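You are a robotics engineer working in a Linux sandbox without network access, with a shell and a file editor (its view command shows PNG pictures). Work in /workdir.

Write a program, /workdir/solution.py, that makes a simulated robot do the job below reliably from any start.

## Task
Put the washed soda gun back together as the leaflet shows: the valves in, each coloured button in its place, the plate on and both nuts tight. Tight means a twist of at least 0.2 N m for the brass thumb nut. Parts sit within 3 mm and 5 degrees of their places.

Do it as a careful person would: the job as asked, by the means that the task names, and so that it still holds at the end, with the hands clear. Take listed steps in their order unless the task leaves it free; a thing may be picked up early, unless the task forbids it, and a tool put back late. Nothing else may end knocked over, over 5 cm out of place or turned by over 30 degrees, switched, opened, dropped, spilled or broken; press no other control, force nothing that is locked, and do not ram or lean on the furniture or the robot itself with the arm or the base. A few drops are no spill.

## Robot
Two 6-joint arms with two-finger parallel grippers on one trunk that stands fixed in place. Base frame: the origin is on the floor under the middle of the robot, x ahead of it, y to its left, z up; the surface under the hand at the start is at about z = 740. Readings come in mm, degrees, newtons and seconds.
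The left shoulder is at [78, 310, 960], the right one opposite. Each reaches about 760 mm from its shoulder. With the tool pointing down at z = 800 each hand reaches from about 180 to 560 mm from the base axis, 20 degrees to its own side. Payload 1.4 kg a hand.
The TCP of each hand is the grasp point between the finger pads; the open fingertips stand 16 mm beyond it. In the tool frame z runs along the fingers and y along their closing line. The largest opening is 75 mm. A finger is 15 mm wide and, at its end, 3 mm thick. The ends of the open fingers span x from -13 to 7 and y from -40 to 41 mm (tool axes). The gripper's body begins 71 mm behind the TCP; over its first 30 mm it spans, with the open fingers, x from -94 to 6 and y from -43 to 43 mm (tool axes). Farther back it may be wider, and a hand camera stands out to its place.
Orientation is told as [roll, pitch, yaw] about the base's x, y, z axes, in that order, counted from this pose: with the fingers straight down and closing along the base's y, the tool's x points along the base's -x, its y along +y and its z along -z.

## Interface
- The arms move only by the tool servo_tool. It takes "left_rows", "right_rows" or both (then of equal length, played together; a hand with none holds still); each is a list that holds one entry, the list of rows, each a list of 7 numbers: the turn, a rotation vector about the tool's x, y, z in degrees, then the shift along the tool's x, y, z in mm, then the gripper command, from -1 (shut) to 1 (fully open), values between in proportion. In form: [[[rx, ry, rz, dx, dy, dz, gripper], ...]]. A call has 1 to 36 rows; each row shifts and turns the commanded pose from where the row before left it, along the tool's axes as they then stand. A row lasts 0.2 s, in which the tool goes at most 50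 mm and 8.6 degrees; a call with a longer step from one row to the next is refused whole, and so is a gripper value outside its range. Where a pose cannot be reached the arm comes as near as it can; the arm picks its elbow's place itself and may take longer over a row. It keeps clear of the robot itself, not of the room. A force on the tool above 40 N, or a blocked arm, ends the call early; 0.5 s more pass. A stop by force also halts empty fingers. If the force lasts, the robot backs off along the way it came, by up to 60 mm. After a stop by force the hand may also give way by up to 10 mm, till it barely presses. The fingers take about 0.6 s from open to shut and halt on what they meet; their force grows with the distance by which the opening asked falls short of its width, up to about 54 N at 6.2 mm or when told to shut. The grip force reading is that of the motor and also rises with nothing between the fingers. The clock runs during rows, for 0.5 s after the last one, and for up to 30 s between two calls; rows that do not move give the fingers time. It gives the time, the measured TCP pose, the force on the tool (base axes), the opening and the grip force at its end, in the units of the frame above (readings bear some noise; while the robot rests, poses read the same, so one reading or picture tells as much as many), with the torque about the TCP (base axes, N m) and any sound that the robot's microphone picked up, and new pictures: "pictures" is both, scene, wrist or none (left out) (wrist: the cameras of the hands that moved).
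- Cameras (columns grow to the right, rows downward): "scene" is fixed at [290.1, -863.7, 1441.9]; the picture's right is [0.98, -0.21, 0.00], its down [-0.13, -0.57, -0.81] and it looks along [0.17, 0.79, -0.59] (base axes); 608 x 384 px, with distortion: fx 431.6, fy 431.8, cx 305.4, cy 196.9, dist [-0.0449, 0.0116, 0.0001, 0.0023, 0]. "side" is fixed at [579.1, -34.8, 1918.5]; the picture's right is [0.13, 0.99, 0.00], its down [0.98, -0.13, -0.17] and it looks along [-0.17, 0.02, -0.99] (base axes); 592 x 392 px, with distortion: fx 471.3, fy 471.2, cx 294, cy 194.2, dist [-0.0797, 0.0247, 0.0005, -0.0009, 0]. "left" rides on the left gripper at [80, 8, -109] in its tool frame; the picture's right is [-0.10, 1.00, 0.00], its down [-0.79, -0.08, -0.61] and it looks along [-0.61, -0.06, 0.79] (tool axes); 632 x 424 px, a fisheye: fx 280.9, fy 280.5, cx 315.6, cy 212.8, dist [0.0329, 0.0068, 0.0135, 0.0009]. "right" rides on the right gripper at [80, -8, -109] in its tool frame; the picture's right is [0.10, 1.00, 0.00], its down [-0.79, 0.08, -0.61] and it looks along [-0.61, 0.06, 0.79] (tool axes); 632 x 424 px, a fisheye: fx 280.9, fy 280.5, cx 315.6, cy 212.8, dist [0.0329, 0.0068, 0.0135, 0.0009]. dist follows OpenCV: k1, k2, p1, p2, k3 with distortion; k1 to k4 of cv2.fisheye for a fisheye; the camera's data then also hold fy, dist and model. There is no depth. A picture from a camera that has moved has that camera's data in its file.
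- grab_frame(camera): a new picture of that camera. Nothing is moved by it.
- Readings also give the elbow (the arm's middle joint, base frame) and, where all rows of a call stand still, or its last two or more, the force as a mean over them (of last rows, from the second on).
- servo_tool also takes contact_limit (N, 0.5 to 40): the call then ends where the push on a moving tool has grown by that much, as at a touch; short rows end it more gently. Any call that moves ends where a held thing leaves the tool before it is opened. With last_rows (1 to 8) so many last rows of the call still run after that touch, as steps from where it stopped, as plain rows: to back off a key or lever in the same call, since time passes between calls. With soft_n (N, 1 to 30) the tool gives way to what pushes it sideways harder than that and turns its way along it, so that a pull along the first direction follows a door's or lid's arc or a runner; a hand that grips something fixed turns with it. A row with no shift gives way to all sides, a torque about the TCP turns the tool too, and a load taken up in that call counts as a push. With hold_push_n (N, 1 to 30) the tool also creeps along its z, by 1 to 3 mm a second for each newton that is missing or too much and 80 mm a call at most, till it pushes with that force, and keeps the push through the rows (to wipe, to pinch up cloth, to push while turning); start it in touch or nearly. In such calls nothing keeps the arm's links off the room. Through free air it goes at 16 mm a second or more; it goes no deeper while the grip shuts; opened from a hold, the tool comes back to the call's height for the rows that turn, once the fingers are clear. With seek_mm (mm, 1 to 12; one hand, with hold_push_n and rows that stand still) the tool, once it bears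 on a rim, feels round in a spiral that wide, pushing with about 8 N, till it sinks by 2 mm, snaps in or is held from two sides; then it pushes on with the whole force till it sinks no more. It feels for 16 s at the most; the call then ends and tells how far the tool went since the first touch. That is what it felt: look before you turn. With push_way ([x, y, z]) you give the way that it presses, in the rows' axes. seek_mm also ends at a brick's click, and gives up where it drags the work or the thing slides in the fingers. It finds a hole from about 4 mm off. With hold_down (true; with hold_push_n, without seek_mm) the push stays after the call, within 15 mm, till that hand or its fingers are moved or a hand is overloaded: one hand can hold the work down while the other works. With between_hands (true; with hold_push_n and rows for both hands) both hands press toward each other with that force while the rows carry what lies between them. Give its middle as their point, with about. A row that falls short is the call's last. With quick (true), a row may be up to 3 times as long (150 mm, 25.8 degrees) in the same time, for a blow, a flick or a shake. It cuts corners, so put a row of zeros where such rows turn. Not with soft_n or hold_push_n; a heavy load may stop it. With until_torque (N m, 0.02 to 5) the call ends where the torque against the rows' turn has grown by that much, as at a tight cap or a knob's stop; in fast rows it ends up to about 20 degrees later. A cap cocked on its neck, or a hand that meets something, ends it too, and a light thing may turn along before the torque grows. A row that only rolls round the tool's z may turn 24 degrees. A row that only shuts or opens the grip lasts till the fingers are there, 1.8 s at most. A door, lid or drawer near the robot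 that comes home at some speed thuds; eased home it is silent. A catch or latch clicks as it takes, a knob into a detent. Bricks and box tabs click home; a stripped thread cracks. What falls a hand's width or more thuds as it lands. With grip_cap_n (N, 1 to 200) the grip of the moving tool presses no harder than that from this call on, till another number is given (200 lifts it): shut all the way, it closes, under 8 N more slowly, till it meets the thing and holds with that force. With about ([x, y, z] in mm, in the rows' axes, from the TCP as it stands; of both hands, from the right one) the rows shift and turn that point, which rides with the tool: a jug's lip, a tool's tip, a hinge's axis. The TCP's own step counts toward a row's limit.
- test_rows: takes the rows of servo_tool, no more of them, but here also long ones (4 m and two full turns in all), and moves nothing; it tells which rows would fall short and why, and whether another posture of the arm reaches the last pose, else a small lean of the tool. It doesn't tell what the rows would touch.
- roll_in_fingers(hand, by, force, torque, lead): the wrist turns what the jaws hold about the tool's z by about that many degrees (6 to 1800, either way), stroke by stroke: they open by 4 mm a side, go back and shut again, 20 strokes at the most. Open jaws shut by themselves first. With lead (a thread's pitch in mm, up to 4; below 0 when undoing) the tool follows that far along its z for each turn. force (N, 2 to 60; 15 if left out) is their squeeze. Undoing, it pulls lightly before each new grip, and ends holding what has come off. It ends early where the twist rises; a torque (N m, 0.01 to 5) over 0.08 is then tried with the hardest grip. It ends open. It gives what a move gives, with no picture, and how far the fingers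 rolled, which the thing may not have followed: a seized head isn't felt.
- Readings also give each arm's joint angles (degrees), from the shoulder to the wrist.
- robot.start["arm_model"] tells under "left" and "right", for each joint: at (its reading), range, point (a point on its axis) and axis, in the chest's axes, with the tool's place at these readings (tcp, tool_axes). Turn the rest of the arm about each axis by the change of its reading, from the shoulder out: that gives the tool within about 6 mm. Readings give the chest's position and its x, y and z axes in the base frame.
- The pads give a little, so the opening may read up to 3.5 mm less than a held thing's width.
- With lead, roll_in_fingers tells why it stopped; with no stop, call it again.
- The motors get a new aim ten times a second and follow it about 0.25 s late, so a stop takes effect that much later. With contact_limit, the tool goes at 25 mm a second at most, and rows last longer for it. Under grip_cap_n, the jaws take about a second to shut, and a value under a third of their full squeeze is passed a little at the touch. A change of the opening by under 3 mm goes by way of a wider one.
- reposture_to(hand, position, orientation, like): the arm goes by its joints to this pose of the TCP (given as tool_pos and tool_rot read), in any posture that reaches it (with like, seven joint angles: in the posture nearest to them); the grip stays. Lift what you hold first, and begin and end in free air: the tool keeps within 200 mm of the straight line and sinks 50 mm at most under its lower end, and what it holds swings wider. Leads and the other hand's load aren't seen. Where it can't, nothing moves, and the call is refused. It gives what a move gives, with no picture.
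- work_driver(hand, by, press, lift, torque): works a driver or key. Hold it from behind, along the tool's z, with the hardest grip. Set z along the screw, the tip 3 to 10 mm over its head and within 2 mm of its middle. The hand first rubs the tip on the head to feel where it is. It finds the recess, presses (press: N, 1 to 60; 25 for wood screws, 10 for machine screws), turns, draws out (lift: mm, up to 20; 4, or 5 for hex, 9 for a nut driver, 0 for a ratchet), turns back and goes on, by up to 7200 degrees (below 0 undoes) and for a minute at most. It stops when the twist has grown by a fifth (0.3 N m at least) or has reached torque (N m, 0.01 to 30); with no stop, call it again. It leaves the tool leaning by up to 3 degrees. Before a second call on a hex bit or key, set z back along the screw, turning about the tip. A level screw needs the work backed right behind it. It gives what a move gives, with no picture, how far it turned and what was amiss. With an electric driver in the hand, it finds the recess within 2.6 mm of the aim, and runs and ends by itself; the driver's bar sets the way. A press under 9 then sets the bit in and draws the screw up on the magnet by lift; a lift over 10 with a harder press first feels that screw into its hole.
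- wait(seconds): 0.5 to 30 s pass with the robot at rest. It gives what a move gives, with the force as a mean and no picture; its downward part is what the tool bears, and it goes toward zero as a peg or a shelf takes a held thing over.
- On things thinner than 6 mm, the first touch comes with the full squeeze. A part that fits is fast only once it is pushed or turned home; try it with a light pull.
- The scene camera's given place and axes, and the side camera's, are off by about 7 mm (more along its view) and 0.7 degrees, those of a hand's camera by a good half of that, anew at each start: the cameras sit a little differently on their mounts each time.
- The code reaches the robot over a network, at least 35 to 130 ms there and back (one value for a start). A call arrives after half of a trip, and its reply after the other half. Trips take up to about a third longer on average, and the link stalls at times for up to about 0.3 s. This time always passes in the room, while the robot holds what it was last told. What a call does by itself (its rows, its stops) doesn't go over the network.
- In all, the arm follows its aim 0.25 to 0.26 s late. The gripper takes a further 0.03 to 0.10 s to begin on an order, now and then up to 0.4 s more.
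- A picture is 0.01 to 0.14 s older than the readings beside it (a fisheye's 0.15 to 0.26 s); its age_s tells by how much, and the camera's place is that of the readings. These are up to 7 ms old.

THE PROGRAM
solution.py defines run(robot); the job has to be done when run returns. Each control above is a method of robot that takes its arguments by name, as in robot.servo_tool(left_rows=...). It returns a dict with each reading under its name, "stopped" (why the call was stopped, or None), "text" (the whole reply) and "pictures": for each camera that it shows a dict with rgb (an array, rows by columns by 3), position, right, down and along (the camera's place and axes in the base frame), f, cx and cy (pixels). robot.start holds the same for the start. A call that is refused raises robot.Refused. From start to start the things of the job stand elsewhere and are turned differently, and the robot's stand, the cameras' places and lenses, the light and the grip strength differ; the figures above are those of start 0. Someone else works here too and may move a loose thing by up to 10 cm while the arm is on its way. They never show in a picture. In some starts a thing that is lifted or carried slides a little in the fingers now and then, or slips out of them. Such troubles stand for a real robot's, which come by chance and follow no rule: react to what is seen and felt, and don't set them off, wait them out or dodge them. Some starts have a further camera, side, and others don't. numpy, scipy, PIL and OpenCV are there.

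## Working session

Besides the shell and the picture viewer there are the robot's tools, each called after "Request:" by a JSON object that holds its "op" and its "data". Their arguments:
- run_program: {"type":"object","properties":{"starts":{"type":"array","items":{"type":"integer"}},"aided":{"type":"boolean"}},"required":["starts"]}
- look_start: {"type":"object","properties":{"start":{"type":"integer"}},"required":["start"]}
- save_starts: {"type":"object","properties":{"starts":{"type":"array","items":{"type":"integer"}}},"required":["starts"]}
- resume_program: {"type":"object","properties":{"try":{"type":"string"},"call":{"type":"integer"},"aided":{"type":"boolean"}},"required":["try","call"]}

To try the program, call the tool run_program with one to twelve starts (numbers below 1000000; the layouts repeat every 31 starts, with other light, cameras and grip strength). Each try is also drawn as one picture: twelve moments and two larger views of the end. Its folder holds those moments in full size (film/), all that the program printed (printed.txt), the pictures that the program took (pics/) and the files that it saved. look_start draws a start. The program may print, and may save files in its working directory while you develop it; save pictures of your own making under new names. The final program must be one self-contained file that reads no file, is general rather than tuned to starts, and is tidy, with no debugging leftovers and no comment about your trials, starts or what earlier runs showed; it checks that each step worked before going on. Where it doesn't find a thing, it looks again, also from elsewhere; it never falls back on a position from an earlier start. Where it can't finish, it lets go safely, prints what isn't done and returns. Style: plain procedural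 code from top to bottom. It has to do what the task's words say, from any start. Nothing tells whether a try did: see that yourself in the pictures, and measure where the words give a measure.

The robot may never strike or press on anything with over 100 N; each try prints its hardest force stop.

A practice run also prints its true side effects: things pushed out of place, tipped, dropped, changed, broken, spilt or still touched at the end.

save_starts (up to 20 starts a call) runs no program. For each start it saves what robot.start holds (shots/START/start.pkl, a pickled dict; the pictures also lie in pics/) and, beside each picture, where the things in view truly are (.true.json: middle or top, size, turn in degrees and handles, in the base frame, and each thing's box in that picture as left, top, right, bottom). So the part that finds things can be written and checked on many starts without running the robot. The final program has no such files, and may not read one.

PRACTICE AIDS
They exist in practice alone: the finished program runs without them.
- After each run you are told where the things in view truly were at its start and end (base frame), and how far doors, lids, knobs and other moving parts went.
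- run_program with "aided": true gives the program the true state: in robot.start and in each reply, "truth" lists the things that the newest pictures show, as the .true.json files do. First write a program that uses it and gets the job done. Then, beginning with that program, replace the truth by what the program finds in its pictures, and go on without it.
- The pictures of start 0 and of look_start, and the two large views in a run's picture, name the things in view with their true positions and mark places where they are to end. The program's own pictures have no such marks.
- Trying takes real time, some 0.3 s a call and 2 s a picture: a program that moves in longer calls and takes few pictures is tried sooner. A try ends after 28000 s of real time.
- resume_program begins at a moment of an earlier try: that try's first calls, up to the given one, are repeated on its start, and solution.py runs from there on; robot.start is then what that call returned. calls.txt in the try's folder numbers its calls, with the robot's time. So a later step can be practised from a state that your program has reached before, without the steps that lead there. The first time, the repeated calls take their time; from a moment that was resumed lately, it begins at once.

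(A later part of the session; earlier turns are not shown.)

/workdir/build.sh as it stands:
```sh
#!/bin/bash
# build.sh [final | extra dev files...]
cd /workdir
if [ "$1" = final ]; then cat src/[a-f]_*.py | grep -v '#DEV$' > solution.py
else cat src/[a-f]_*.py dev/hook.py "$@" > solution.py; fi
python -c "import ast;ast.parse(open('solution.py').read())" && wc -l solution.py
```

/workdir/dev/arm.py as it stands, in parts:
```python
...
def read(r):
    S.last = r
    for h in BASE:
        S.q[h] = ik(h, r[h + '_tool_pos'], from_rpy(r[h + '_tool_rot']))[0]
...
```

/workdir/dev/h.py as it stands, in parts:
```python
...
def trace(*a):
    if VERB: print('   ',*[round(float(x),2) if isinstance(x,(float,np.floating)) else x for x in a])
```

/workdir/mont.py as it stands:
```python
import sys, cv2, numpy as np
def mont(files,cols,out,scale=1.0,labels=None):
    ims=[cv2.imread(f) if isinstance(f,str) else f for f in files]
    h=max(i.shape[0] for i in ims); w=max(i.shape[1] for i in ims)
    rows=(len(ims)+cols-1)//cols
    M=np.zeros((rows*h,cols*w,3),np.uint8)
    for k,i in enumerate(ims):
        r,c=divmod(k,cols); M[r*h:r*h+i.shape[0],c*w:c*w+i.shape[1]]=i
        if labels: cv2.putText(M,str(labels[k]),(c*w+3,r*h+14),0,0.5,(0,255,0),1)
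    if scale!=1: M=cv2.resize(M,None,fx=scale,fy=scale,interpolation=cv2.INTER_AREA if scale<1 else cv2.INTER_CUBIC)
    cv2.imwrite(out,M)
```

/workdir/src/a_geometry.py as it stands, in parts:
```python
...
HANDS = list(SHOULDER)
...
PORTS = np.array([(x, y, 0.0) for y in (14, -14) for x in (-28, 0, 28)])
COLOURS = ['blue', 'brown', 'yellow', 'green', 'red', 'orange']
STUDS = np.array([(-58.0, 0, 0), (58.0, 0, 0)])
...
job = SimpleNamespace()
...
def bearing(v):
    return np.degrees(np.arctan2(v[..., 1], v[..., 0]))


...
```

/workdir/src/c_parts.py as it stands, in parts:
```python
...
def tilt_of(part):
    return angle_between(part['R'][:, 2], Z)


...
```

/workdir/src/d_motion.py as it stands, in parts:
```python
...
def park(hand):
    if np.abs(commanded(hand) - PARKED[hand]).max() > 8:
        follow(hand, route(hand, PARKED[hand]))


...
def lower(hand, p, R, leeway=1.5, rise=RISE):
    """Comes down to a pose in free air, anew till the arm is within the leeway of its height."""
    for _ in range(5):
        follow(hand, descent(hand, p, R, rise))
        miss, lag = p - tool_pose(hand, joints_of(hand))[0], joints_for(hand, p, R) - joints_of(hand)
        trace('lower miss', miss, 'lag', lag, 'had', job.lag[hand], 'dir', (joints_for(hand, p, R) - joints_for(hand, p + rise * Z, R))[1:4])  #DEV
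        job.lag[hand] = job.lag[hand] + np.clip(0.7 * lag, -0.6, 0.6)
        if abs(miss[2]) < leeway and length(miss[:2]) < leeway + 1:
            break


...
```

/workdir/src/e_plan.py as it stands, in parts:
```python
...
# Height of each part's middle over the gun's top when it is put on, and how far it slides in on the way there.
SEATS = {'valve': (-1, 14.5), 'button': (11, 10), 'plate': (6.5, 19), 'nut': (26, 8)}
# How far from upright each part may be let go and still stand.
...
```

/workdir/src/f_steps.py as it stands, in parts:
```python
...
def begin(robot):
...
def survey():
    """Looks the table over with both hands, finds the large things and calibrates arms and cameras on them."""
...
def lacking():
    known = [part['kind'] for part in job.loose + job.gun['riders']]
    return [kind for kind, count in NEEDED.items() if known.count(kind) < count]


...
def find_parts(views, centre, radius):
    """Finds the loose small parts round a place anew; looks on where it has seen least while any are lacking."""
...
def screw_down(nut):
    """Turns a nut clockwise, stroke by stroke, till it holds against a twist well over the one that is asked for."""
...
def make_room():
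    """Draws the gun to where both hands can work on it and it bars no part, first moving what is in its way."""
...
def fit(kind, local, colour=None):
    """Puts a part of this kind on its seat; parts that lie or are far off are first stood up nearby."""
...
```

```bash
cd /workdir; cat src/f_steps.py
```

```text
# ---------------------------------------------------------------- getting to know the table

# Where the left hand first looks from: x, y, z, heading, lean. The right hand does so mirrored.
SURVEY = [(290, 330, 980, 0, 5), (440, 330, 970, 0, 12), (450, 100, 970, -20, 12), (300, 100, 980, -20, 5)]
NEEDED = {'valve': 6, 'button': 6, 'nut': 2}
# Each colour as red over green, green over blue and brightness, all as logarithms.
HUES = {'blue': (-0.54, -0.46, -0.24), 'brown': (0.45, 0.26, -0.74), 'yellow': (0.22, 1.11, -0.37),
        'green': (-0.78, 0.60, -0.43), 'red': (1.18, 0.02, -0.18), 'orange': (0.64, 0.80, -0.06)}


def begin(robot):
    job.robot, job.reply, job.held, job.grip, job.loose = robot, robot.start, None, None, []
    job.offsets, job.lag = {hand: np.zeros(6) for hand in HANDS}, {hand: np.zeros(6) for hand in HANDS}
    job.command, job.width, job.mount = {}, {}, {}
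    for hand in HANDS:
        job.command[hand], job.width[hand] = read_joints(robot.start, hand), robot.start[hand + '_width']
        (p, R), picture = tool_pose(hand, job.command[hand]), robot.start['pictures'][hand]
        axes = turn(turn_of(np.array([picture['right'], picture['down'], picture['along']]).T))
        job.mount[hand] = dict(p=(picture['position'] - p) @ R, R=R.T @ axes)


def survey():
    """Looks the table over with both hands, finds the large things and calibrates arms and cameras on them."""
    views, boards = [], []
    follow('right', [PARKED['right']])
    for hand, side in zip(HANDS, (1, -1)):
        own = [follow(hand, [joints_for(hand, np.array([x, side * y, z]), attitude(side * heading, lean))], 8, picture=True)
               for x, y, z, heading, lean in SURVEY]
        follow(hand, [PARKED[hand]])
        find_mount(hand, own + [new_view(hand, job.robot.start)])
        boards.append(find_board(hand, own))
        views += own
    job.board = max(boards, key=lambda found: found[1])[0]
    adjust(views, [job.board], [30, 30, 0.1, 0.05, 0.05, 8], (20, 14, 10, 7, 5, 4, 3), calibrate=True)
    job.plate, job.gun = locate('plate', views, BOARD + 14, 2.5), find_gun(views)
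    shares = adjust(views, [job.board, job.plate, job.gun], [[30, 30, 0.1, 0.05, 0.05, 8], [5, 5, 0.5, 0.2, 0.2, 5], [5, 5, 3, 2, 2, 5]],
                    (4, 3, 2, 2, 1.5), calibrate=True)
    trace('survey', [found[1] for found in boards], shares, 'gun', job.gun['p'], bearing(job.gun['R'][:, 0]), job.offsets)  #DEV
    job.leaflet, job.loose = find_leaflet(views), [job.plate]
    return views


def find_gun(views):
    return right_way_round(views, locate('gun', views, GUN_TOP, 2.0), [5, 5, 3, 2, 2, 5], (4, 3, 2))[0]


def loose(kind):
    return [part for part in job.loose if part['kind'] == kind]


def forget(part):
    job.loose = [one for one in job.loose if one is not part]


def lacking():
    known = [part['kind'] for part in job.loose + job.gun['riders']]
    return [kind for kind, count in NEEDED.items() if known.count(kind) < count]


def examine(views, spot):
    """The part at this spot, if any, from a look close enough to tell."""
    for distance in (200, 160):
        near = [view for view in views if sight_weights(view, spot[None])[0] > 0.7]
        if len(near) < (1 if distance == 200 else 2):
            view = look_at(spot, distance, near)
            views += [study(view)] if view else []
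        seen_from = clearest(views, spot, 2)
        part = identify(seen_from[:1], spot, list(RIMS), 9) if seen_from else None
        if not part or not FAINT < part['score'] < SURE + 0.1:
            break
    if part and part['score'] > FAINT:
        return dict(part, hue=colour_of(seen_from[:1], part))
    return None


def find_parts(views, centre, radius):
    """Finds the loose small parts round a place anew; looks on where it has seen least while any are lacking."""
    views, tried = [study(view) for view in views], []
    job.loose = [part for part in job.loose if part is job.plate or length(part['p'] - centre) > radius]
    for _ in range(8):
        for spot in likely_spots(views):
            if length(spot - centre) > radius + 20 or any(length(spot - other) < 9 for other in tried):
                continue
            if any(distance_to(part, spot) < 8 for part in job.loose):
                continue
            tried.append(spot)
            part = examine(views, spot)
            if part and all(length(part['p'] - other['p']) > 15 for other in job.loose):
                job.loose.append(part)
        if not lacking():
            break
        grid = table_grid(25.0).reshape(-1, 3)
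        seen = sum(sight_weights(view, grid) for view in views) + sum(np.exp(-(length(grid - spot) / 60) ** 2) for spot in tried[-3:])
        hope = np.exp(-np.maximum(distance_to(job.board, grid), 0) / 80 - 3 * seen) * (length(grid - centre) < radius)
        tried.append(grid[(hope * (distance_to(job.gun, grid) > 15)).argmax()])
        view = look_at(tried[-1], 200, views)
        views += [study(view)] if view else []


def button_of(colour):
    """The loose button that has this colour, if all loose buttons get the open colours that suit them best."""
    colours, buttons = COLOURS[sum(part['kind'] == 'button' for part in job.gun['riders']):], loose('button')
    misfit = np.array([[length((part['hue'] - HUES[name]) / [0.1, 0.12, 0.25]) for part in buttons] for name in colours])
    rows, columns = linear_sum_assignment(misfit.reshape(len(colours), -1))
    return [buttons[k] for row, k in zip(rows, columns) if colours[row] == colour and misfit[row, k] < 6]


# ---------------------------------------------------------------- keeping things in sight

def sight_part(view, part, span):
    """Fits a resting part in a close view; raises Trouble if it is gone or not as the plan took it to be."""
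    if part is job.plate:
        share = adjust([view], [part], [span, span, 1, 0.3, 0.3, 3], (1.5 * span, span, 4, 2.5, 1.5), obstacles([part]))[0]
        trace('plate', part['p'], share)  #DEV
        if share < 0.35:
            raise Trouble('the plate is not where it was')
        return
    views, others = [study(view)], [job.board, job.gun]
    found = polish(views, best_match(views, [part], span, 1.0, others), others)
    if found['score'] < SURE + 0.1:
        other = identify(views, np.r_[part['p'][:2], ground_at(part['p']) + 10], list(RIMS), span)
        found = other if other['score'] > found['score'] + 0.04 else found
    trace('sight', found['kind'], found['p'], 'moved', found['p'] - part['p'], 'tilt', tilt_of(found), found['score'], true_near(view, part['kind'], part['p']))  #DEV
    if found['score'] < FAINT + 0.05:
        forget(part)
        job.last_seen = part['p']
        raise Trouble('a %s is not where it was' % part['kind'])
    changed = found['kind'] != part['kind'] or angle_between(found['R'][:, 2], part['R'][:, 2]) > 20
    part.update(found, hue=colour_of(views, found))
    if changed:
        raise Trouble('a %s lies otherwise than it seemed' % part['kind'])


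def sight_gun(view):
    was = job.gun['p']
    share = adjust([view], [job.gun], [4, 4, 2, 0.7, 0.7, 2], (10, 7, 4, 2.5, 2, 1.5), [job.held] if job.held else [])[0]
    trace('gun', job.gun['p'], 'moved', job.gun['p'] - was, 'tilt', tilt_of(job.gun), share)  #DEV
    if share < 0.25:
        raise Trouble('the gun is not where it was')


def carry_with(pose):
    job.held.update(p=place_on(pose, job.grip['p']), R=pose['R'] @ job.grip['R'])


def note_grip(view):
    job.grip.update(p=(job.held['p'] - view['p']) @ view['R'], R=view['R'].T @ job.held['R'])


def sight_held(view):
    """Fits the part in the fingers, which may have slid or turned in them."""
    part, was = job.held, job.grip['p']
    if view['width'] < 4:
        raise Trouble('the %s has left the fingers' % part['kind'])
    carry_with(view)
    share = adjust([view], [part], [1, 0.3, 1, 0.7, 1.5, 0.7], (3, 2, 1.5), [job.gun], axes=view['R'])[0]
    note_grip(view)
    trace('held', job.grip['p'], 'axis', job.grip['R'][:, 2], 'moved', job.grip['p'] - was, share, 'at', part['p'], true_near(view, part['kind'], part['p']))  #DEV


# ---------------------------------------------------------------- handling

def centre_jaws(hand, shift):
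    """Moves the jaws sideways by rolling the wrist, which alone of the joints follows small steps."""
    goal = joints_of(hand)[5] + shift / np.radians(WRIST_TO_TCP[0])
    for _ in range(3):
        short = goal - joints_of(hand)[5]
        if abs(short) < 0.25:
            break
        follow(hand, [np.r_[commanded(hand)[:5], goal + np.sign(short) * PLAY[5]]])


def shut_on(hand, width):
    set_opening(hand, 0)
    if not width - 4.5 < job.reply[hand + '_width'] < width + 3:
        set_opening(hand, width + 14)
        raise Trouble('the fingers did not shut on the thing as they should')


def take(part, grip):
    """Grips a loose part and lifts it."""
    hand, facing = grip['hand'], 0 if part is job.plate else 2
    offset = grip['heading'] - bearing(part['R'][:, facing])
    sight_part(travel(hand, grip['p'] + 40 * Z, grip['R'], grip['opening']), part, 9)
    for _ in range(4):
        heading = offset + bearing(part['R'][:, facing]) if part is job.plate or 15 < tilt_of(part) < 165 else grip['heading']
        p, R, axis, width = grip_poses(part, heading, grip['lean'])
        lower(hand, p, R)
        view = look(hand)
        sight_part(view, part, 4)
        miss = grip_poses(part, heading, grip['lean'])[0] - view['p']
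        trace('take miss', miss)  #DEV
        if abs(miss[2]) < 2.2 and length(miss[:2]) < 3:
            break
    centre_jaws(hand, miss @ view['R'][:, 1])
    shut_on(hand, width)
    forget(part)
    R = np.array([axis, Y, np.cross(axis, Y)]).T @ about(Y, 90) if part is job.plate else swing(Z, axis)
    middle = (part['p'] - view['p']) @ view['R']
    job.held, job.grip = part, dict(hand=hand, p=middle * [1, 0, 1], R=R, width=width)
    sight_held(lift(hand, 40))


def let_go(gap):
    """Opens the fingers this far on each side and lifts the hand off; returns the view from there."""
    hand, width = job.grip['hand'], job.grip['width']
    set_opening(hand, width + 2 * gap)
    job.held = job.grip = None
    return lift(hand, 35)


def relay(part, grip, R, laid):
    """Takes a part to a free spot and sets it down there."""
    take(part, grip)
    hand = grip['hand']
    sight_held(travel(hand, laid['p'] - R @ job.grip['p'] + 45 * Z, R))
    axis = R @ job.grip['R'][:, 2]
    upright = angle_between(axis, Z) < 25
    if upright and angle_between(axis, Z) < STEADY[part['kind']] + 3:
        R, axis = swing(axis, Z) @ R, Z
    middle = np.r_[laid['p'][:2], ground_at(laid['p']) + resting_height(part['kind'], axis)]
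    p = middle - R @ job.grip['p']
    lower(hand, p + 8 * Z, R, 2.5)
    follow(hand, descent(hand, p - 2.5 * Z, R))
    carry_with(dict(zip('pR', tool_pose(hand, joints_of(hand)))))
    if part is not job.plate:
        rests = Z if upright else about(Z, bearing(axis)) @ about(Y, LYING_TILT[part['kind']]) @ Z
        part.update(part_at(part['kind'], part['p'], rests, ground_at(laid['p'])))
    job.loose.append(part)
    sight_part(let_go(7), part, 9)


def squared_to(seat, R):
    """Tool axes near these with which the held part stands as it must on its seat."""
    R = swing(R @ job.grip['R'][:, 2], seat['R'][:, 2]) @ R
    twist = (bearing(R @ job.grip['R'][:, 0] @ seat['R']) + 90) % 180 - 90 if job.held is job.plate else 0
    return about(seat['R'][:, 2], -twist) @ R


def put_on(local, R):
    """Slides the held part onto its seat, aiming anew by the pictures whenever it lands on the rim."""
    hand, part = job.grip['hand'], job.held
    kind, depth = part['kind'], SEATS[part['kind']][1]
    view = travel(hand, seat_of(kind, local)['p'] - R @ job.grip['p'] + (depth + 28) * Z, R)
    sight_gun(view)
    sight_held(view)
    seat = seat_of(kind, local)
    R, up = squared_to(seat, R), seat['R'][:, 2]
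    aim = seat['p'] + depth * up - R @ job.grip['p']
    lower(hand, aim + 6 * Z, R, 2.5)
    for attempt in range(12):
        view = look(hand)
        sight_gun(view)
        sight_held(view)
        seat = seat_of(kind, local)
        off = part['p'] + SOLIDS[kind][0, 2] * (part['R'][:, 2] - up) - seat['p']
        trace('put', attempt, 'off', off @ seat['R'], 'over entry', off @ up - depth, 'tilt', angle_between(part['R'][:, 2], up))  #DEV
        if attempt and off @ up < depth - 3.5:
            break
        if attempt and off @ up < depth + 2.5:
            sight = unit(part['p'] + SOLIDS[kind][0, 2] * up - view['eye'])
            off = off - sight * (off @ up - depth) / (sight @ up)
        turned = squared_to(seat, view['R']) @ view['R'].T
        if part is job.plate or length(turn_of(turned)) > 3:
            entry = place_on(job.grip, SOLIDS[kind][0, 2] * Z)
            aim, R = aim + R @ entry - turned @ R @ entry, turned @ R
        aim = aim - (off - up * (off @ up)) - up * (off @ up - depth - (6 if attempt == 0 else 0)) * (attempt == 0 or off @ up > depth + 2.5)
        follow(hand, descent(hand, aim - 8 * Z, R, RISE + 8))
    else:
        raise Trouble('the %s does not go on' % kind)
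    for force in (3, 7, 12):
        home = aim - depth * up
        follow(hand, line(hand, home + max(off @ up, 1) * up, home, R, 4) + [joints_for(hand, home, R, -push * up) for push in (force / 2, force, force)])
        view = follow(hand, [joints_for(hand, home, R)] * 2, picture=True)
        sight_gun(view)
        sight_held(view)
        off = part['p'] - seat_of(kind, local)['p']
        trace('home', force, off @ seat['R'])  #DEV
        if off @ up < 2:
            break
    seat = seat_of(kind, local)
    part.update(p=seat['p'], R=seat['R'])
    job.gun['riders'].append(part)
    view = let_go(2.5 if kind == 'button' else 5)
    sight_gun(view)
    check = new_thing(kind, part['p'], part['R'])
    share = adjust([view], [check], [0.3, 0.3, 4, 1, 1, 1], (6, 4, 2.5, 1.5), [job.gun], axes=seat['R'])[0]
    trace('seated', (check['p'] - part['p']) @ seat['R'], share, true_near(view, kind, part['p']), true_near(view, 'gun', part['p']))  #DEV


def turn_round(hand, pivot, p, R, angles, rise=0):
    return [joints_for(hand, pivot + about(Z, a) @ (p - pivot) + rise * Z, about(Z, a) @ R) for a in angles]


def plan_strokes(nut):
    """The hand, lean and run of headings that turn a nut furthest in one stroke."""
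    best, headings = (-np.inf,), np.arange(150, -151, -10.0)
    for hand in HANDS:
        for lean in (5, 10, 15, 20, 25, 30):
            R = attitude(headings, lean + 0 * headings)
            joints, room = joints_at(hand, nut['p'] + 5 * Z - R @ pad_point(np.array(lean), 9) + 15 * Z, R)
            fine = np.flatnonzero((room > 12) & (np.abs(joints[:, 5]) < 85))
            for run in np.split(fine, np.flatnonzero(np.diff(fine) > 1) + 1):
                if len(run) > 2 and len(run) - lean / 5 > best[0]:
                    best = len(run) - lean / 5, hand, lean, headings[run]
    if len(best) == 1:
        raise Trouble('the nut is out of reach')
    return best[1:]


def screw_down(nut):
    """Turns a nut clockwise, stroke by stroke, till it holds against a twist well over the one that is asked for."""
    hand, lean, headings = plan_strokes(nut)
    R, turned, twist = attitude(headings[0], lean), 0, 0
    trace('strokes', hand, lean, headings[[0, -1]])  #DEV
    sight_gun(travel(hand, nut['p'] + 50 * Z, R, 38))
    while turned < 3600:
        p = nut['p'] + 5 * Z - R @ pad_point(np.array(lean), 9)
        lower(hand, p, R, 2.5, 20)
        shut_on(hand, 25)
        angles = np.arange(0, headings[-1] - headings[0] - 1, -7.5)
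        try:
            follow(hand, turn_round(hand, nut['p'], p, R, angles), until_torque=0.2)
        except Trouble:
            done = (bearing(tool_pose(hand, joints_of(hand))[1][:, 1]) - bearing(R[:, 1]) + 270) % 360 - 270
            for angle in np.arange(done - 3, angles[-1] - 8, -3):
                follow(hand, turn_round(hand, nut['p'], p, R, [angle] * 2))
                twist = 0.5 * twist + 0.5 * job.reply[hand + '_moment'][2]
                if twist > 0.36:
                    break
        here, now = tool_pose(hand, joints_of(hand))
        done = (bearing(now[:, 1]) - bearing(R[:, 1]) + 270) % 360 - 270
        turned, nut['p'] = turned - done, nut['p'] + done / 360 * Z * (turned < 2160)
        trace('stroke', done, 'turned', turned, 'twist', twist)  #DEV
        follow(hand, turn_round(hand, nut['p'], p, R, [done]))
        set_opening(hand, 38)
        if twist > 0.36:
            view = lift(hand, 40)
            trace('tight', true_near(view, 'nut', nut['p']))  #DEV
            return
        follow(hand, turn_round(hand, nut['p'], p, R, np.r_[done, np.arange(done, 0, 15)], 20))
    raise Trouble('the nut does not get tight')


def drag_gun(stud, shift):
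    """Eases the gun up by a stud, within the hand's payload, and draws it along the table."""
    _, hand, (heading, lean) = grips_on_stud(stud, shift)
    R, pad = attitude(heading, lean), pad_point(lean, STUD_HOLD[1])
    sight_gun(travel(hand, place_on(job.gun, STUDS[stud] + STUD_HOLD[0] * Z) - R @ pad + 35 * Z, R, 22))
    p = place_on(job.gun, STUDS[stud] + STUD_HOLD[0] * Z) - R @ pad
    lower(hand, p, R, 2)
    shut_on(hand, STUD_HOLD[2])
    force = 13 * Z + 6 * unit(shift)
    follow(hand, [joints_for(hand, p, R, share * force, pad) for share in np.linspace(0.1, 1, 8)] + line(hand, p, p + shift, R, 8, force, pad))
    here = np.r_[tool_pose(hand, joints_of(hand))[0][:2], p[2]]
    trace('dragged', here - p, 'of', shift, true_near(look(hand), 'gun', p))  #DEV
    follow(hand, [joints_for(hand, here, R, share * 13 * Z, pad) for share in np.linspace(1, 0, 8)])
    here = tool_pose(hand, joints_of(hand))[0]
    follow(hand, [joints_for(hand, here, R)] * 2)
    set_opening(hand, 26)
    view = lift(hand, 40)
    centres, ways = trailed(stud, flat(here - p)[None] / abs(flat(here - p)))
    way = ways[min(24, round(abs(flat(here - p)) / 10)), 0]
    R_gun = about(Z, np.angle(way, deg=True))
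    middle = np.r_[(here + R @ pad - R_gun @ STUDS[stud])[:2], job.gun['p'][2]]
    shift_thing(job.gun, middle - job.gun['p'], R_gun @ job.gun['R'].T)
    trace('gun guess', job.gun['p'], bearing(job.gun['R'][:, 0]), true_near(view, 'gun', p))  #DEV
    refind_gun()


def refind_gun():
    """Finds the gun, with all that is on it, in new pictures of where it was."""
    views = []
    for _ in range(2):
        views += filter(None, [look_at(job.gun['p'] + 30 * Z, 210, views)])
    found = find_gun(views)
    shift_thing(job.gun, found['p'] - job.gun['p'], found['R'] @ job.gun['R'].T)
    trace('gun found', job.gun['p'], bearing(job.gun['R'][:, 0]), true_near(views[-1], 'gun', job.gun['p']))  #DEV


# ---------------------------------------------------------------- the job

def make_room():
    """Draws the gun to where both hands can work on it and it bars no part, first moving what is in its way."""
    for _ in range(4):
        plan = plan_drag()
        if not plan:
            return
        stud, shift, poses, in_the_way = plan
        for part in in_the_way:
            way = plan_relay(part, poses)
            if not way:
                raise Trouble('a %s cannot be moved out of the way' % part['kind'])
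            relay(part, *way)
        drag_gun(stud, shift)


def fit(kind, local, colour=None):
    """Puts a part of this kind on its seat; parts that lie or are far off are first stood up nearby."""
    for _ in range(5):
        parts = button_of(colour) if colour else loose(kind)
        if not parts:
            raise Trouble('no %s is in sight' % kind)
        part = min(parts, key=lambda part: from_shoulders(part['p']).min() + 3 * tilt_of(part))
        _, grip, R = plan_seating(part, seat_of(kind, local))
        if grip:
            trace('FIT', kind, colour, part['p'], grip['hand'], grip['heading'], grip['lean'])  #DEV
            take(part, grip)
            put_on(local, R)
            return part
        way = plan_relay(part)
        if not way:
            raise Trouble('the %s is out of reach' % kind)
        trace('RELAY', kind, colour, part['p'], tilt_of(part), way[0]['hand'], way[0]['heading'], way[0]['lean'], way[2]['p'], tilt_of(way[2]))  #DEV
        relay(part, *way)
    raise Trouble('the %s does not come to stand within reach' % kind)
```

```bash
cd /workdir; ls dev; cat dev/hook.py dev/h.py dev/r.py dev/x2.py
```

```text
__pycache__
a1.py
a2.py
a3.py
a4.py
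a5.py
a6.py
a7.py
a8.py
a9.py
aid.py
arm.py
cal401.pkl
chk.py
e1.py
e10.py
e2.py
e3.py
e4.py
e5.py
e6.py
e7.py
e8.py
e9.py
fing.pkl
h.py
hook.py
kin.py
m1.py
m10.py
m11.py
m12.py
m13.py
m2.py
m3.py
m4.py
m5.py
m6.py
m7.py
m8.py
m9.py
mv.py
p1.py
p2.py
poses.pkl
q1.py
q2.py
q3.py
r.py
show.py
t.py
vis.py
x1.py
x2.py


# ---- development hooks
import pickle as _pickle, builtins as _b, time as _time, os as _os, sys as _sys
np.set_printoptions(precision=2, suppress=True, linewidth=200)
cv2.setNumThreads(1)
_n = [0]
def trace(*a):
    with open('log.txt', 'a') as f:
        _b.print('%.0f/%.0f' % (getattr(job, 'reply', {}).get('clock', 0), _time.process_time()), *[round(float(x), 2) if isinstance(x, (float, np.floating)) else x for x in a], file=f)
def print(*a):
    _b.print(*a); trace('PRINT', *a)
_calls = [0]
def said(hand, goal, rows, stopped):
    r = job.reply; _calls[0] += 1
    p = tool_pose(hand, joints_of(hand))[0]
    trace('  .', _calls[0], hand[0], rows, p.round(1), 'off', (p - tool_pose(hand, goal + job.offsets[hand])[0]).round(1), 'F', r[hand + '_contact_force'], 'Mz', r[hand + '_moment'][2], 'w', r[hand + '_width'], stopped or '',
          *[(k, r[k]) for k in r if not k.startswith(('left_', 'right_', 'chest', 'stopped', 'text', 'clock', 'truth', 'pictures')) and 'joints allow' not in k])
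_new_view = new_view
def _bare(t): return t and {k: ([_bare(r) for r in v] if k == 'riders' else v) for k, v in t.items() if k != 'views'}
def new_view(hand, reply):
    v = _new_view(hand, reply); _n[0] += 1; v['n'] = _n[0]; v['truth'] = reply.get('truth')
    _os.makedirs('views', exist_ok=True)
    state = {k: getattr(job, k, None) for k in ('offsets', 'mount', 'board', 'plate', 'gun', 'leaflet', 'loose', 'held', 'grip', 'lag', 'command', 'width')}
    state['call'] = _calls[0]
    _pickle.dump((dict(v, rgb=cv2.imencode('.png', v['rgb'], [cv2.IMWRITE_PNG_COMPRESSION, 1])[1]), state), open('views/%03d.pkl' % _n[0], 'wb'))
    trace('  view', _n[0])
    return v
def true_near(view, kind, p):
    T = [t for t in view.get('truth') or [] if {'gun': 'body', 'button': 'gun button'}.get(kind, kind) in t['name']]
    if not T: return None
    t = min(T, key=lambda t: length(np.array(t['centre']) - p))
    return t['name'][:6], t['centre'], 'tilt', t.get('tilt'), 'yaw', t.get('yaw')
import sys, glob, pickle, json, time; sys.path.insert(0,'/workdir/dev'); sys.path.insert(0,'/workdir')
for f in sorted(glob.glob('/workdir/src/[a-f]_*.py')): exec(compile(open(f).read(),f,'exec'))
from mont import mont
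import t as tt
np.set_printoptions(precision=2,suppress=True,linewidth=170)
cv2.setNumThreads(1)
def reset(start):
    job.offsets={h:np.zeros(6) for h in HANDS}; job.mount={}
    for h in HANDS:
        pic=start['pictures'][h]; p,R=tool_pose(h,read_joints(start,h))
        job.mount[h]=dict(p=(pic['position']-p)@R,R=R.T@turn(turn_of(np.array([pic['right'],pic['down'],pic['along']]).T)))
def load(s):
    D=tt.data(s); reset(D[0][1]); V=[]
    for h,r,p in D:
        v=new_view(h,r); v['tag']=r.get('tag'); v['width']-=2*(v['width']<1); V.append(v)
    return V
def draw(v,things,scale=2,others=(),mask=True):
    im=cv2.resize(v['rgb'][...,::-1],None,fx=scale,fy=scale,interpolation=cv2.INTER_CUBIC)
    B=[o for t in [*things,*others] for o in [t]+t['riders'] if o['kind'] in SOLIDS]
    for t in things:
        rows=edges_of(t,v)
        if t['kind']!='fingers': rows=rows[in_sight(v,open_area(v,2),rows[:,:3],B)]
        if not len(rows): continue
        for u in project(v,rows[:,:3]):
            x,y=np.rint((u+.5)*scale-.5).astype(int)
            if 0<=x<im.shape[1] and 0<=y<im.shape[0]: im[y:y+1+(scale<3),x:x+1+(scale<3)]=(0,255,0) if t['kind']!='button' else (255,0,255)
    if mask: cv2.drawContours(im,cv2.findContours(cv2.resize(open_area(v),None,fx=scale,fy=scale,interpolation=0),1,1)[0],-1,(0,0,255),1)
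    return im
def fingers_in(v): return new_thing('fingers',v['eye'],v['R'])
def kind_of(t): return 'valve' if 'valve' in t['name'] else 'nut' if 'nut' in t['name'] else 'button' if 'gun button' in t['name'] else 'plate' if 'plate' in t['name'] else 'gun' if 'body' in t['name'] else None
def booted(s):
    D=tt.data(s); (board,plate,gun,shift),job.offsets,job.mount,V=pickle.load(open('/tmp/boot%d.pkl'%s,'rb'))
    for v,(h,r,p) in zip(V,D): v['rgb']=p['rgb']; v['level']=new_view(h,r)['level']
    T=tt.truth(s); tp=[t for t in T if 'plate' in t['name']][0]
    R=about(Z,(bearing(plate['R'][:,0])-tp['yaw']+90)%180-90)
    parts=[dict(t,kind=kind_of(t),p=(np.array(t['centre'])-np.r_[tp['centre'][:2],761.5])@R.T+plate['p']) for t in T if kind_of(t) in RIMS]
    return V,board,plate,gun,parts
VERB='-v' in sys.argv
def trace(*a):
    if VERB: print('   ',*[round(float(x),2) if isinstance(x,(float,np.floating)) else x for x in a])
from h import *
def rview(run,n):
    v,st=pickle.load(open('/workdir/runs/%s/views/%03d.pkl'%(run,n),'rb')); v['rgb']=cv2.imdecode(v['rgb'],1); return v,st
def restore(st):
    for k,x in st.items(): setattr(job,k,x)
def rviews(run):
    N=len(glob.glob('/workdir/runs/%s/views/*'%run)); return [rview(run,n) for n in range(1,N+1)]
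def truth_of(V):
    T={}
    for v in V:
        for t in v.get('truth') or []: T[(t['name'],tuple(t['centre']))]=t
    return [dict(t,kind=kind_of(t)) for t in T.values() if kind_of(t)]
def cropped(v,t,n=34,sc=3,both=True):
    u=project(v,t['p']); im=cv2.copyMakeBorder(v['rgb'][...,::-1],n,n,n,n,0); x,y=np.clip(np.rint(u).astype(int),0,[631,423])
    a=cv2.resize(im[y:y+2*n,x:x+2*n],None,fx=sc,fy=sc,interpolation=cv2.INTER_CUBIC); b=a.copy()
    rows=edges_of(t,v); rows=rows[in_sight(v,open_area(v,2),rows[:,:3],[t]+t['riders'])]
    for q in (project(v,rows[:,:3])-[x-n,y-n]+.5)*sc-.5:
        i,j=np.rint(q).astype(int)
        if 0<=i<len(a) and 0<=j<len(a): b[j,i]=(0,255,0) if t['kind']!='button' else (255,0,255)
    return np.hstack([a,b]) if both else b
def run(robot):
    begin(robot); views=survey()
    find_parts(views, job.board['p'], 1000)
    for p in job.loose: trace('part',p['kind'],p['p'],tilt_of(p),bearing(p['R'][:,2]),p.get('score'),p.get('hue'))
    _pickle.dump((job.loose,job.board,job.gun,job.plate,job.leaflet),open('world.pkl','wb'))
    trace('lacking',lacking())
    if abs(job.board['p'][0]-423)<25 and abs(job.gun['p'][1]-89)<25 and job.gun['p'][0]<500:
        for k in range(3):
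            fit('valve',PORTS[k])
```

```bash
cd /workdir; ls runs | tr '\n' ' '; cat dev/t.py; cat dev/q1.py dev/q2.py dev/q3.py dev/p2.py; cat mont.py; df -h /workdir /tmp; free -m
```

```text
003_start8 004_start0 005_start0 005_start31 005_start62 005_start93 006_start0 007_start0 007_start10 007_start13 007_start18 007_start24 007_start25 007_start26 007_start29 007_start3 007_start4 007_start5 007_start8 008_start0 008_start3 008_start5 009_start0 010_start3 011_start3 012_start0 013_start0 014_start0 015_start0 016_start0 017_start0 018_start0 019_start0 020_start0 020_start21 020_start26 020_start27 020_start29 020_start4 import sys; sys.path.insert(0,'/workdir/dev'); sys.path.insert(0,'/workdir')
from kin import *
from mont import mont
import pickle, glob, json
from scipy.optimize import least_squares
np.set_printoptions(precision=2,suppress=True,linewidth=170)
def cam_of(p): return np.array(p['position'],float), np.array([p['right'],p['down'],p['along']],float).T
def proj(p,X,C=None):
    c,R=C or cam_of(p)
    x=(np.atleast_2d(X)-c)@R
    r=np.hypot(x[:,0],x[:,1])+1e-9; th=np.arctan2(r,x[:,2]); k=p['dist']
    d=th*(1+k[0]*th**2+k[1]*th**4+k[2]*th**6+k[3]*th**8)/r
    return np.c_[p['f']*x[:,0]*d+p['cx'],p['fy']*x[:,1]*d+p['cy']]
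def ray(p,uv):
    uv=np.atleast_2d(uv).astype(float)
    x=(uv[:,0]-p['cx'])/p['f']; y=(uv[:,1]-p['cy'])/p['fy']; d=np.hypot(x,y)+1e-9; th=d.copy(); k=p['dist']
    for i in range(20): th=d/(1+k[0]*th**2+k[1]*th**4+k[2]*th**6+k[3]*th**8)
    return np.c_[x/d*np.sin(th),y/d*np.sin(th),np.cos(th)]
def truth(i):
    T={}
    for f in glob.glob(f'/workdir/shots/{i}/pics/*.true.json'):
        for t in json.load(open(f))['things']:
            if 'tilt' in t: T[(t['name'],tuple(t['centre']))]=t
    return [t for k,t in sorted(T.items())]
STARTS=[0,3,4,5,8,10,13,18,24,25,26,29]
def data(s,run='007'):
    out=[]
    for f in sorted(glob.glob(f'/workdir/runs/{run}_start{s}/r*.pkl')):
        r=pickle.load(open(f,'rb'))
        for h in ('left','right'):
            if h in r['pictures']: out.append((h,r,r['pictures'][h]))
    return out
def crop(im,u,n,s=3):
    x,y=int(u[0]),int(u[1]); P=cv2.copyMakeBorder(im,n,n,n,n,0); x=np.clip(x,0,im.shape[1]);y=np.clip(y,0,im.shape[0])
    return cv2.resize(P[y:y+2*n,x:x+2*n],None,fx=s,fy=s,interpolation=cv2.INTER_CUBIC)
from r import *
for s in (21,4,26,29):
    run='020_start%d'%s; L,B,G,P,LF=pickle.load(open('/workdir/runs/%s/world.pkl'%run,'rb')); A=rviews(run); T=truth_of([v for v,_ in A])
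    print(s,len(A),'views',[l for l in open('/workdir/runs/%s/log.txt'%run) if 'survey' in l or 'lacking' in l][-1].strip(),'gun',G['p'],round(bearing(G['R'][:,0])),[(t['centre'],t['yaw']) for t in T if t['kind']=='gun'])
    for p in L[1:]:
        t=min(T,key=lambda t:length(np.array(t['centre'])-p['p'])); d=p['p']-t['centre']; t['hit']=1
        print('  ',p['kind'],p['p'].round(),'t%d b%d %.2f'%(tilt_of(p),bearing(p['R'][:,2]),p['score']),d.round(),'' if t['kind']==p['kind'] and abs(t['tilt']-tilt_of(p))<15 and length(d)<16 else '<<< %s t%d'%(t['kind'],t['tilt']))
    print('   missed',[(t['kind'],t['centre'],t['tilt']) for t in T if t['kind'] in RIMS and 'hit' not in t])
from r import *
ims=[]
for s in (0,21,4,26,29):
    run='020_start%d'%s; L,B,G,P,LF=pickle.load(open('/workdir/runs/%s/world.pkl'%run,'rb')); A=rviews(run)[:30]; restore(A[15][1])
    V=[study(v) for v,_ in A]
    for v in V: aim(v)
    for p in L[1:]:
        if tilt_of(p)>10 or (s==26 and p['p'][0]>660) or (s==21 and p['p'][0]>680):
            v=max(V,key=lambda v:sight_weights(v,p['p'][None]+8*Z)[0]+(sample(v['wide area'],project(v,p['p'][None]))[0]>0)*9/length(p['p']-v['eye'])); im=cropped(v,p,40,2); cv2.putText(im,'%d %s t%d %.2f d%.0f'%(s,p['kind'][0],tilt_of(p),p['score'],length(p['p']-v['eye'])),(2,12),0,.45,(0,0,255)); ims.append(im)
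mont(ims,4,'../v/a.png',1.2)
from r import *
def errors(V,T):
    # per view: fit true upright parts individually; report scatter after a common rigid 2D fit
    E=[]
    for v in V:
        sv=study(v)
        for t in T:
            if t['kind'] not in RIMS or t['tilt']>3 or t['kind']=='valve' and 0: continue
            c=np.array(t['centre'],float); g=750 if t['foot_top_z'][0]>748 else 740
            p=part_at(t['kind'],(c-tp)@RR.T+job.plate['p'],Z,g)
            if sight_weights(sv,p['p'][None])[0]<.45: continue
            b=best_match([sv],[p],15,1.5); b=polish([sv],b,[])
            if b['score']>.55: E.append((v['n'],v['hand']=='left',*c[:2],*b['p'][:2]))
    E=np.array(E); a=E[:,2]+1j*E[:,3]; b=E[:,4]+1j*E[:,5]; r=((b-b.mean())*(a-a.mean()).conj()).sum(); r/=abs(r); e=(b-b.mean())/r-(a-a.mean())
    return 'n%d rms %.1f max %.1f LR %s yaw %.1f shift %s'%(len(e),np.sqrt((abs(e)**2).mean()),abs(e).max(),np.round(e[E[:,1]==1].mean()-e[E[:,1]==0].mean(),1),np.angle(r,deg=True),np.round(b.mean()-a.mean()))
if __name__=='__main__':
  for s in (0,21,4,26,29):
    run='020_start%d'%s; A=rviews(run)[:23]; restore(A[15][1]); V=[v for v,_ in A]; T=truth_of(V); V=[v for v in V if v['width']<12]
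    for v in V: aim(v)
    pl=[t for t in T if t['kind']=='plate'][0]; tp=np.array(pl['centre'],float); RR=about(Z,(bearing(job.plate['R'][:,0])-pl['yaw']+90)%180-90)
    print(s,errors(V,T),job.offsets['left'],job.offsets['right']); t0=time.time()
    for k in range(2):
        sh=adjust(V,[job.board,job.plate,job.gun],[[30,30,.1,.05,.05,8],[5,5,.5,.2,.2,5],[5,5,3,2,2,5]],(14,10,7,5,4,3,2,2,1.5)[3*k:],calibrate=True)
    print('  ',round(time.time()-t0),sh,errors(V,T),job.offsets['left'],job.offsets['right'],np.std([v['play'] for v in V],axis=0))
from h import *
def world(s):
    T=tt.truth(s); pl=[t for t in T if 'plate' in t['name']][0]; y=pl['yaw']; y=y if y<0 else y-180; R=about(Z,y)
    job.plate=new_thing('plate',np.r_[pl['centre'][:2],761.5],R); job.board=new_thing('board',job.plate['p']+R@[150,70,-11.5],R)
    g=[t for t in T if 'body' in t['name']][0]; job.gun=new_thing('gun',np.r_[g['centre'][:2],837]+about(Z,g['yaw'])@[-26,0,0],about(Z,g['yaw']))
    job.leaflet=new_thing('leaflet',place_on(job.board,[330,265,122]),R@about(X,61)); job.loose=[job.plate]; rng=np.random.default_rng(s)
    for t in T:
        k=kind_of(t)
        if k in RIMS:
            p=np.array(t['centre'],float); ax=about(Z,rng.uniform(0,360))@about(Y,t['tilt'])@Z
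            job.loose.append(part_at(k,p,ax,750 if t['foot_top_z'][0]>748 else 740))
def apply(part,way):
    grip,R,laid=way; up=tilt_of(laid)<30
    trace('relay',part['kind'],part['p'].round(),'t',round(tilt_of(part)),grip['hand'],grip['heading']%360,grip['lean'],'->',laid['p'].round(),round(tilt_of(laid)))
    if part is job.plate: part.update(p=laid['p'],R=about(Z,bearing(R[:,0])))
    else: part.update(part_at(part['kind'],laid['p'],Z if up else about(Z,bearing(laid['R'][:,2]))@about(Y,LYING_TILT[part['kind']])@Z,ground_at(laid['p'])))
    return up
if __name__=='__main__':
  for s in [int(a) for a in sys.argv[1:] if a!='-v'] or range(31):
    world(s); t0=time.time(); relays=0; drags=[]; fails=[]; leans=[]
    for k in range(4):
        d=plan_drag()
        if not d: break
        stud,shift,poses,blockers=d
        for part in blockers:
            for i in range(2):
                w=plan_relay(part,poses); relays+=1
                if not w: fails.append(('blocker',part['kind'],part['p'].round())); break
                if apply(part,w): break
        job.gun=poses[0]; job.gun['p'][2]=837; drags.append((stud,int(length(shift)),len(blockers)))
    for kind,seats in (('valve',PORTS),('button',PORTS),('plate',[0*X]),('nut',STUDS)):
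        for loc in seats:
            seat=seat_of(kind,loc); C=[p for p in job.loose if p['kind']==kind]
            if not C: continue
            part=min(C,key=lambda p:from_shoulders(p['p']).min()+3*tilt_of(p))
            for i in range(4):
                cost,grip,R=plan_seating(part,seat)
                if grip: leans.append('%s%d'%(grip['hand'][0],grip['lean'])+('!%d'%cost if cost>6 else '')); break
                w=plan_relay(part); relays+=1
                if not w: break
                apply(part,w)
            if not grip: fails.append((kind,part['p'].round().tolist(),round(tilt_of(part)),round(bearing(part['R'][:,2]))))
            job.loose=[p for p in job.loose if p is not part]; part.update(p=seat['p'],R=seat['R']); job.gun['riders'].append(part)
    print(s,'%.0fs'%(time.time()-t0),'drags',drags,'gun',job.gun['p'][:2].round(),round(bearing(job.gun['R'][:,0])),'relays',relays,' '.join(leans),'FAIL' if fails else '',*fails,flush=True)
import sys, cv2, numpy as np
def mont(files,cols,out,scale=1.0,labels=None):
    ims=[cv2.imread(f) if isinstance(f,str) else f for f in files]
    h=max(i.shape[0] for i in ims); w=max(i.shape[1] for i in ims)
    rows=(len(ims)+cols-1)//cols
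    M=np.zeros((rows*h,cols*w,3),np.uint8)
    for k,i in enumerate(ims):
        r,c=divmod(k,cols); M[r*h:r*h+i.shape[0],c*w:c*w+i.shape[1]]=i
        if labels: cv2.putText(M,str(labels[k]),(c*w+3,r*h+14),0,0.5,(0,255,0),1)
    if scale!=1: M=cv2.resize(M,None,fx=scale,fy=scale,interpolation=cv2.INTER_AREA if scale<1 else cv2.INTER_CUBIC)
    cv2.imwrite(out,M)
Filesystem      Size  Used Avail Use% Mounted on
/dev/vda        252G  2.1G   80G   3% /
/dev/vda        252G  2.1G   80G   3% /
               total        used        free      shared  buff/cache   available
Mem:            3987         325        3559          13         323        3661
Swap:              0           0           0
```

View /workdir/start0/pics/000_scene.png

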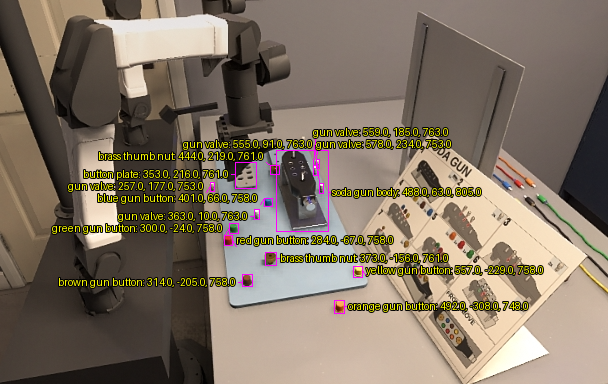

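```bash
cd /workdir; python - <<'E'
import re
def sub(f,a,b):
    s=open(f).read(); assert a in s,(f,a); open(f,'w').write(s.replace(a,b))
sub('src/f_steps.py',"robot.start[hand + '_width']\n","min(75, robot.start[hand + '_width'])\n")
sub('src/e_plan.py',"'valve': (-1, 14.5)","'valve': (-3, 16.5)")
sub('src/d_motion.py',"np.clip(0.7 * lag, -0.6, 0.6)","np.clip(0.4 * lag, -0.4, 0.4)")
E
cat > dev/x3.py <<'E'
def run(robot):
    begin(robot); views=survey()
    find_parts(views, job.board['p'], 1000)
    for p in job.loose: trace('part',p['kind'],p['p'],tilt_of(p),bearing(p['R'][:,2]),p.get('score'),p.get('hue'))
    trace('lacking',lacking())
    make_room()
    for p in PORTS: fit('valve',p)
    for p,c in zip(PORTS,COLOURS): fit('button',p,c)
    fit('plate',0*X)
    for p in STUDS: screw_down(fit('nut',p))
    for hand in HANDS: park(hand)
E
./build.sh dev/x3.py
```

```text
1571 solution.py
```

Request:
{"op": "run_program", "data": {"starts": [0], "aided": true}}

```text
start 0: the program crashed; ended at 272 s after 121 calls; force stops 0; side effects: none; picture: runs/021_start0/film.png
truly, at the start (base frame, mm): soda gun body middle [488.0, 63.0, 805.0], turned -90.0 degrees; gun valve middle [257.0, 177.0, 753.0], turned 56.0 degrees; blue gun button middle [401.0, 66.0, 758.0], turned 94.0 degrees; gun valve middle [578.0, 234.0, 753.0], turned -150.0 degrees; brown gun button middle [314.0, -205.0, 758.0], turned 45.0 degrees; gun valve middle [555.0, 91.0, 763.0], turned -11.0 degrees; yellow gun button middle [557.0, -229.0, 758.0], turned 128.0 degrees; gun valve middle [573.0, 410.0, 745.0], turned -5.0 degrees; green gun button middle [300.0, -24.0, 758.0], turned 55.0 degrees; gun valve middle [363.0, 10.0, 763.0], turned 171.0 degrees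; red gun button middle [284.0, -67.0, 758.0], turned 156.0 degrees; gun valve middle [559.0, 185.0, 763.0], turned 4.0 degrees; orange gun button middle [492.0, -308.0, 748.0], turned 2.0 degrees; button plate middle [353.0, 216.0, 761.0], turned -90.0 degrees; brass thumb nut middle [444.0, 219.0, 761.0], turned -23.0 degrees; brass thumb nut middle [373.0, -156.0, 761.0], turned -133.0 degrees
truly, at the end (base frame, mm): soda gun body middle [465.0, 65.0, 805.0], turned -79.0 degrees; gun valve middle [468.0, 122.0, 834.0], turned 88.0 degrees; blue gun button middle [441.0, -226.0, 758.0], turned 89.0 degrees; gun valve middle [428.0, 126.0, 844.0], turned -120.0 degrees; brown gun button middle [314.0, -205.0, 758.0], turned 45.0 degrees; gun valve middle [555.0, 91.0, 763.0], turned -11.0 degrees; yellow gun button middle [557.0, -229.0, 758.0], turned 128.0 degrees; gun valve middle [573.0, 410.0, 745.0], turned -5.0 degrees; green gun button middle [300.0, -24.0, 758.0], turned 55.0 degrees; gun valve middle [474.0, 95.0, 834.0], turned -155.0 degrees; red gun button middle [284.0, -67.0, 758.0], turned 156.0 degrees; gun valve middle [479.0, 67.0, 834.0], turned -17.0 degrees; orange gun button middle [492.0, -308.0, 748.0], turned 2.0 degrees; button plate middle [353.0, 215.0, 761.0], turned -90.0 degrees; brass thumb nut middle [444.0, 219.0, 761.0], turned -23.0 degrees; brass thumb nut middle [373.0, -156.0, 761.0], turned -133.0 degrees
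Traceback (most recent call last):
  File "solution.py", line 1567, in run
    for p in PORTS: fit('valve',p)
                    ~~~^^^^^^^^^^^
  File "solution.py", line 1519, in fit
    take(part, grip)
    ~~~~^^^^^^^^^^^^
  File "solution.py", line 1295, in take
    sight_part(travel(hand, grip['p'] + 40 * Z, grip['R'], grip['opening']), part, 9)
    ~~~~~~~~~~^^^^^^^^^^^^^^^^^^^^^^^^^^^^^^^^^^^^^^^^^^^^^^^^^^^^^^^^^^^^^^^^^^^^^^^
  File "solution.py", line 1238, in sight_part
    raise Trouble('a %s is not where it was' % part['kind'])
<run_path>.Trouble: a valve is not where it was
```

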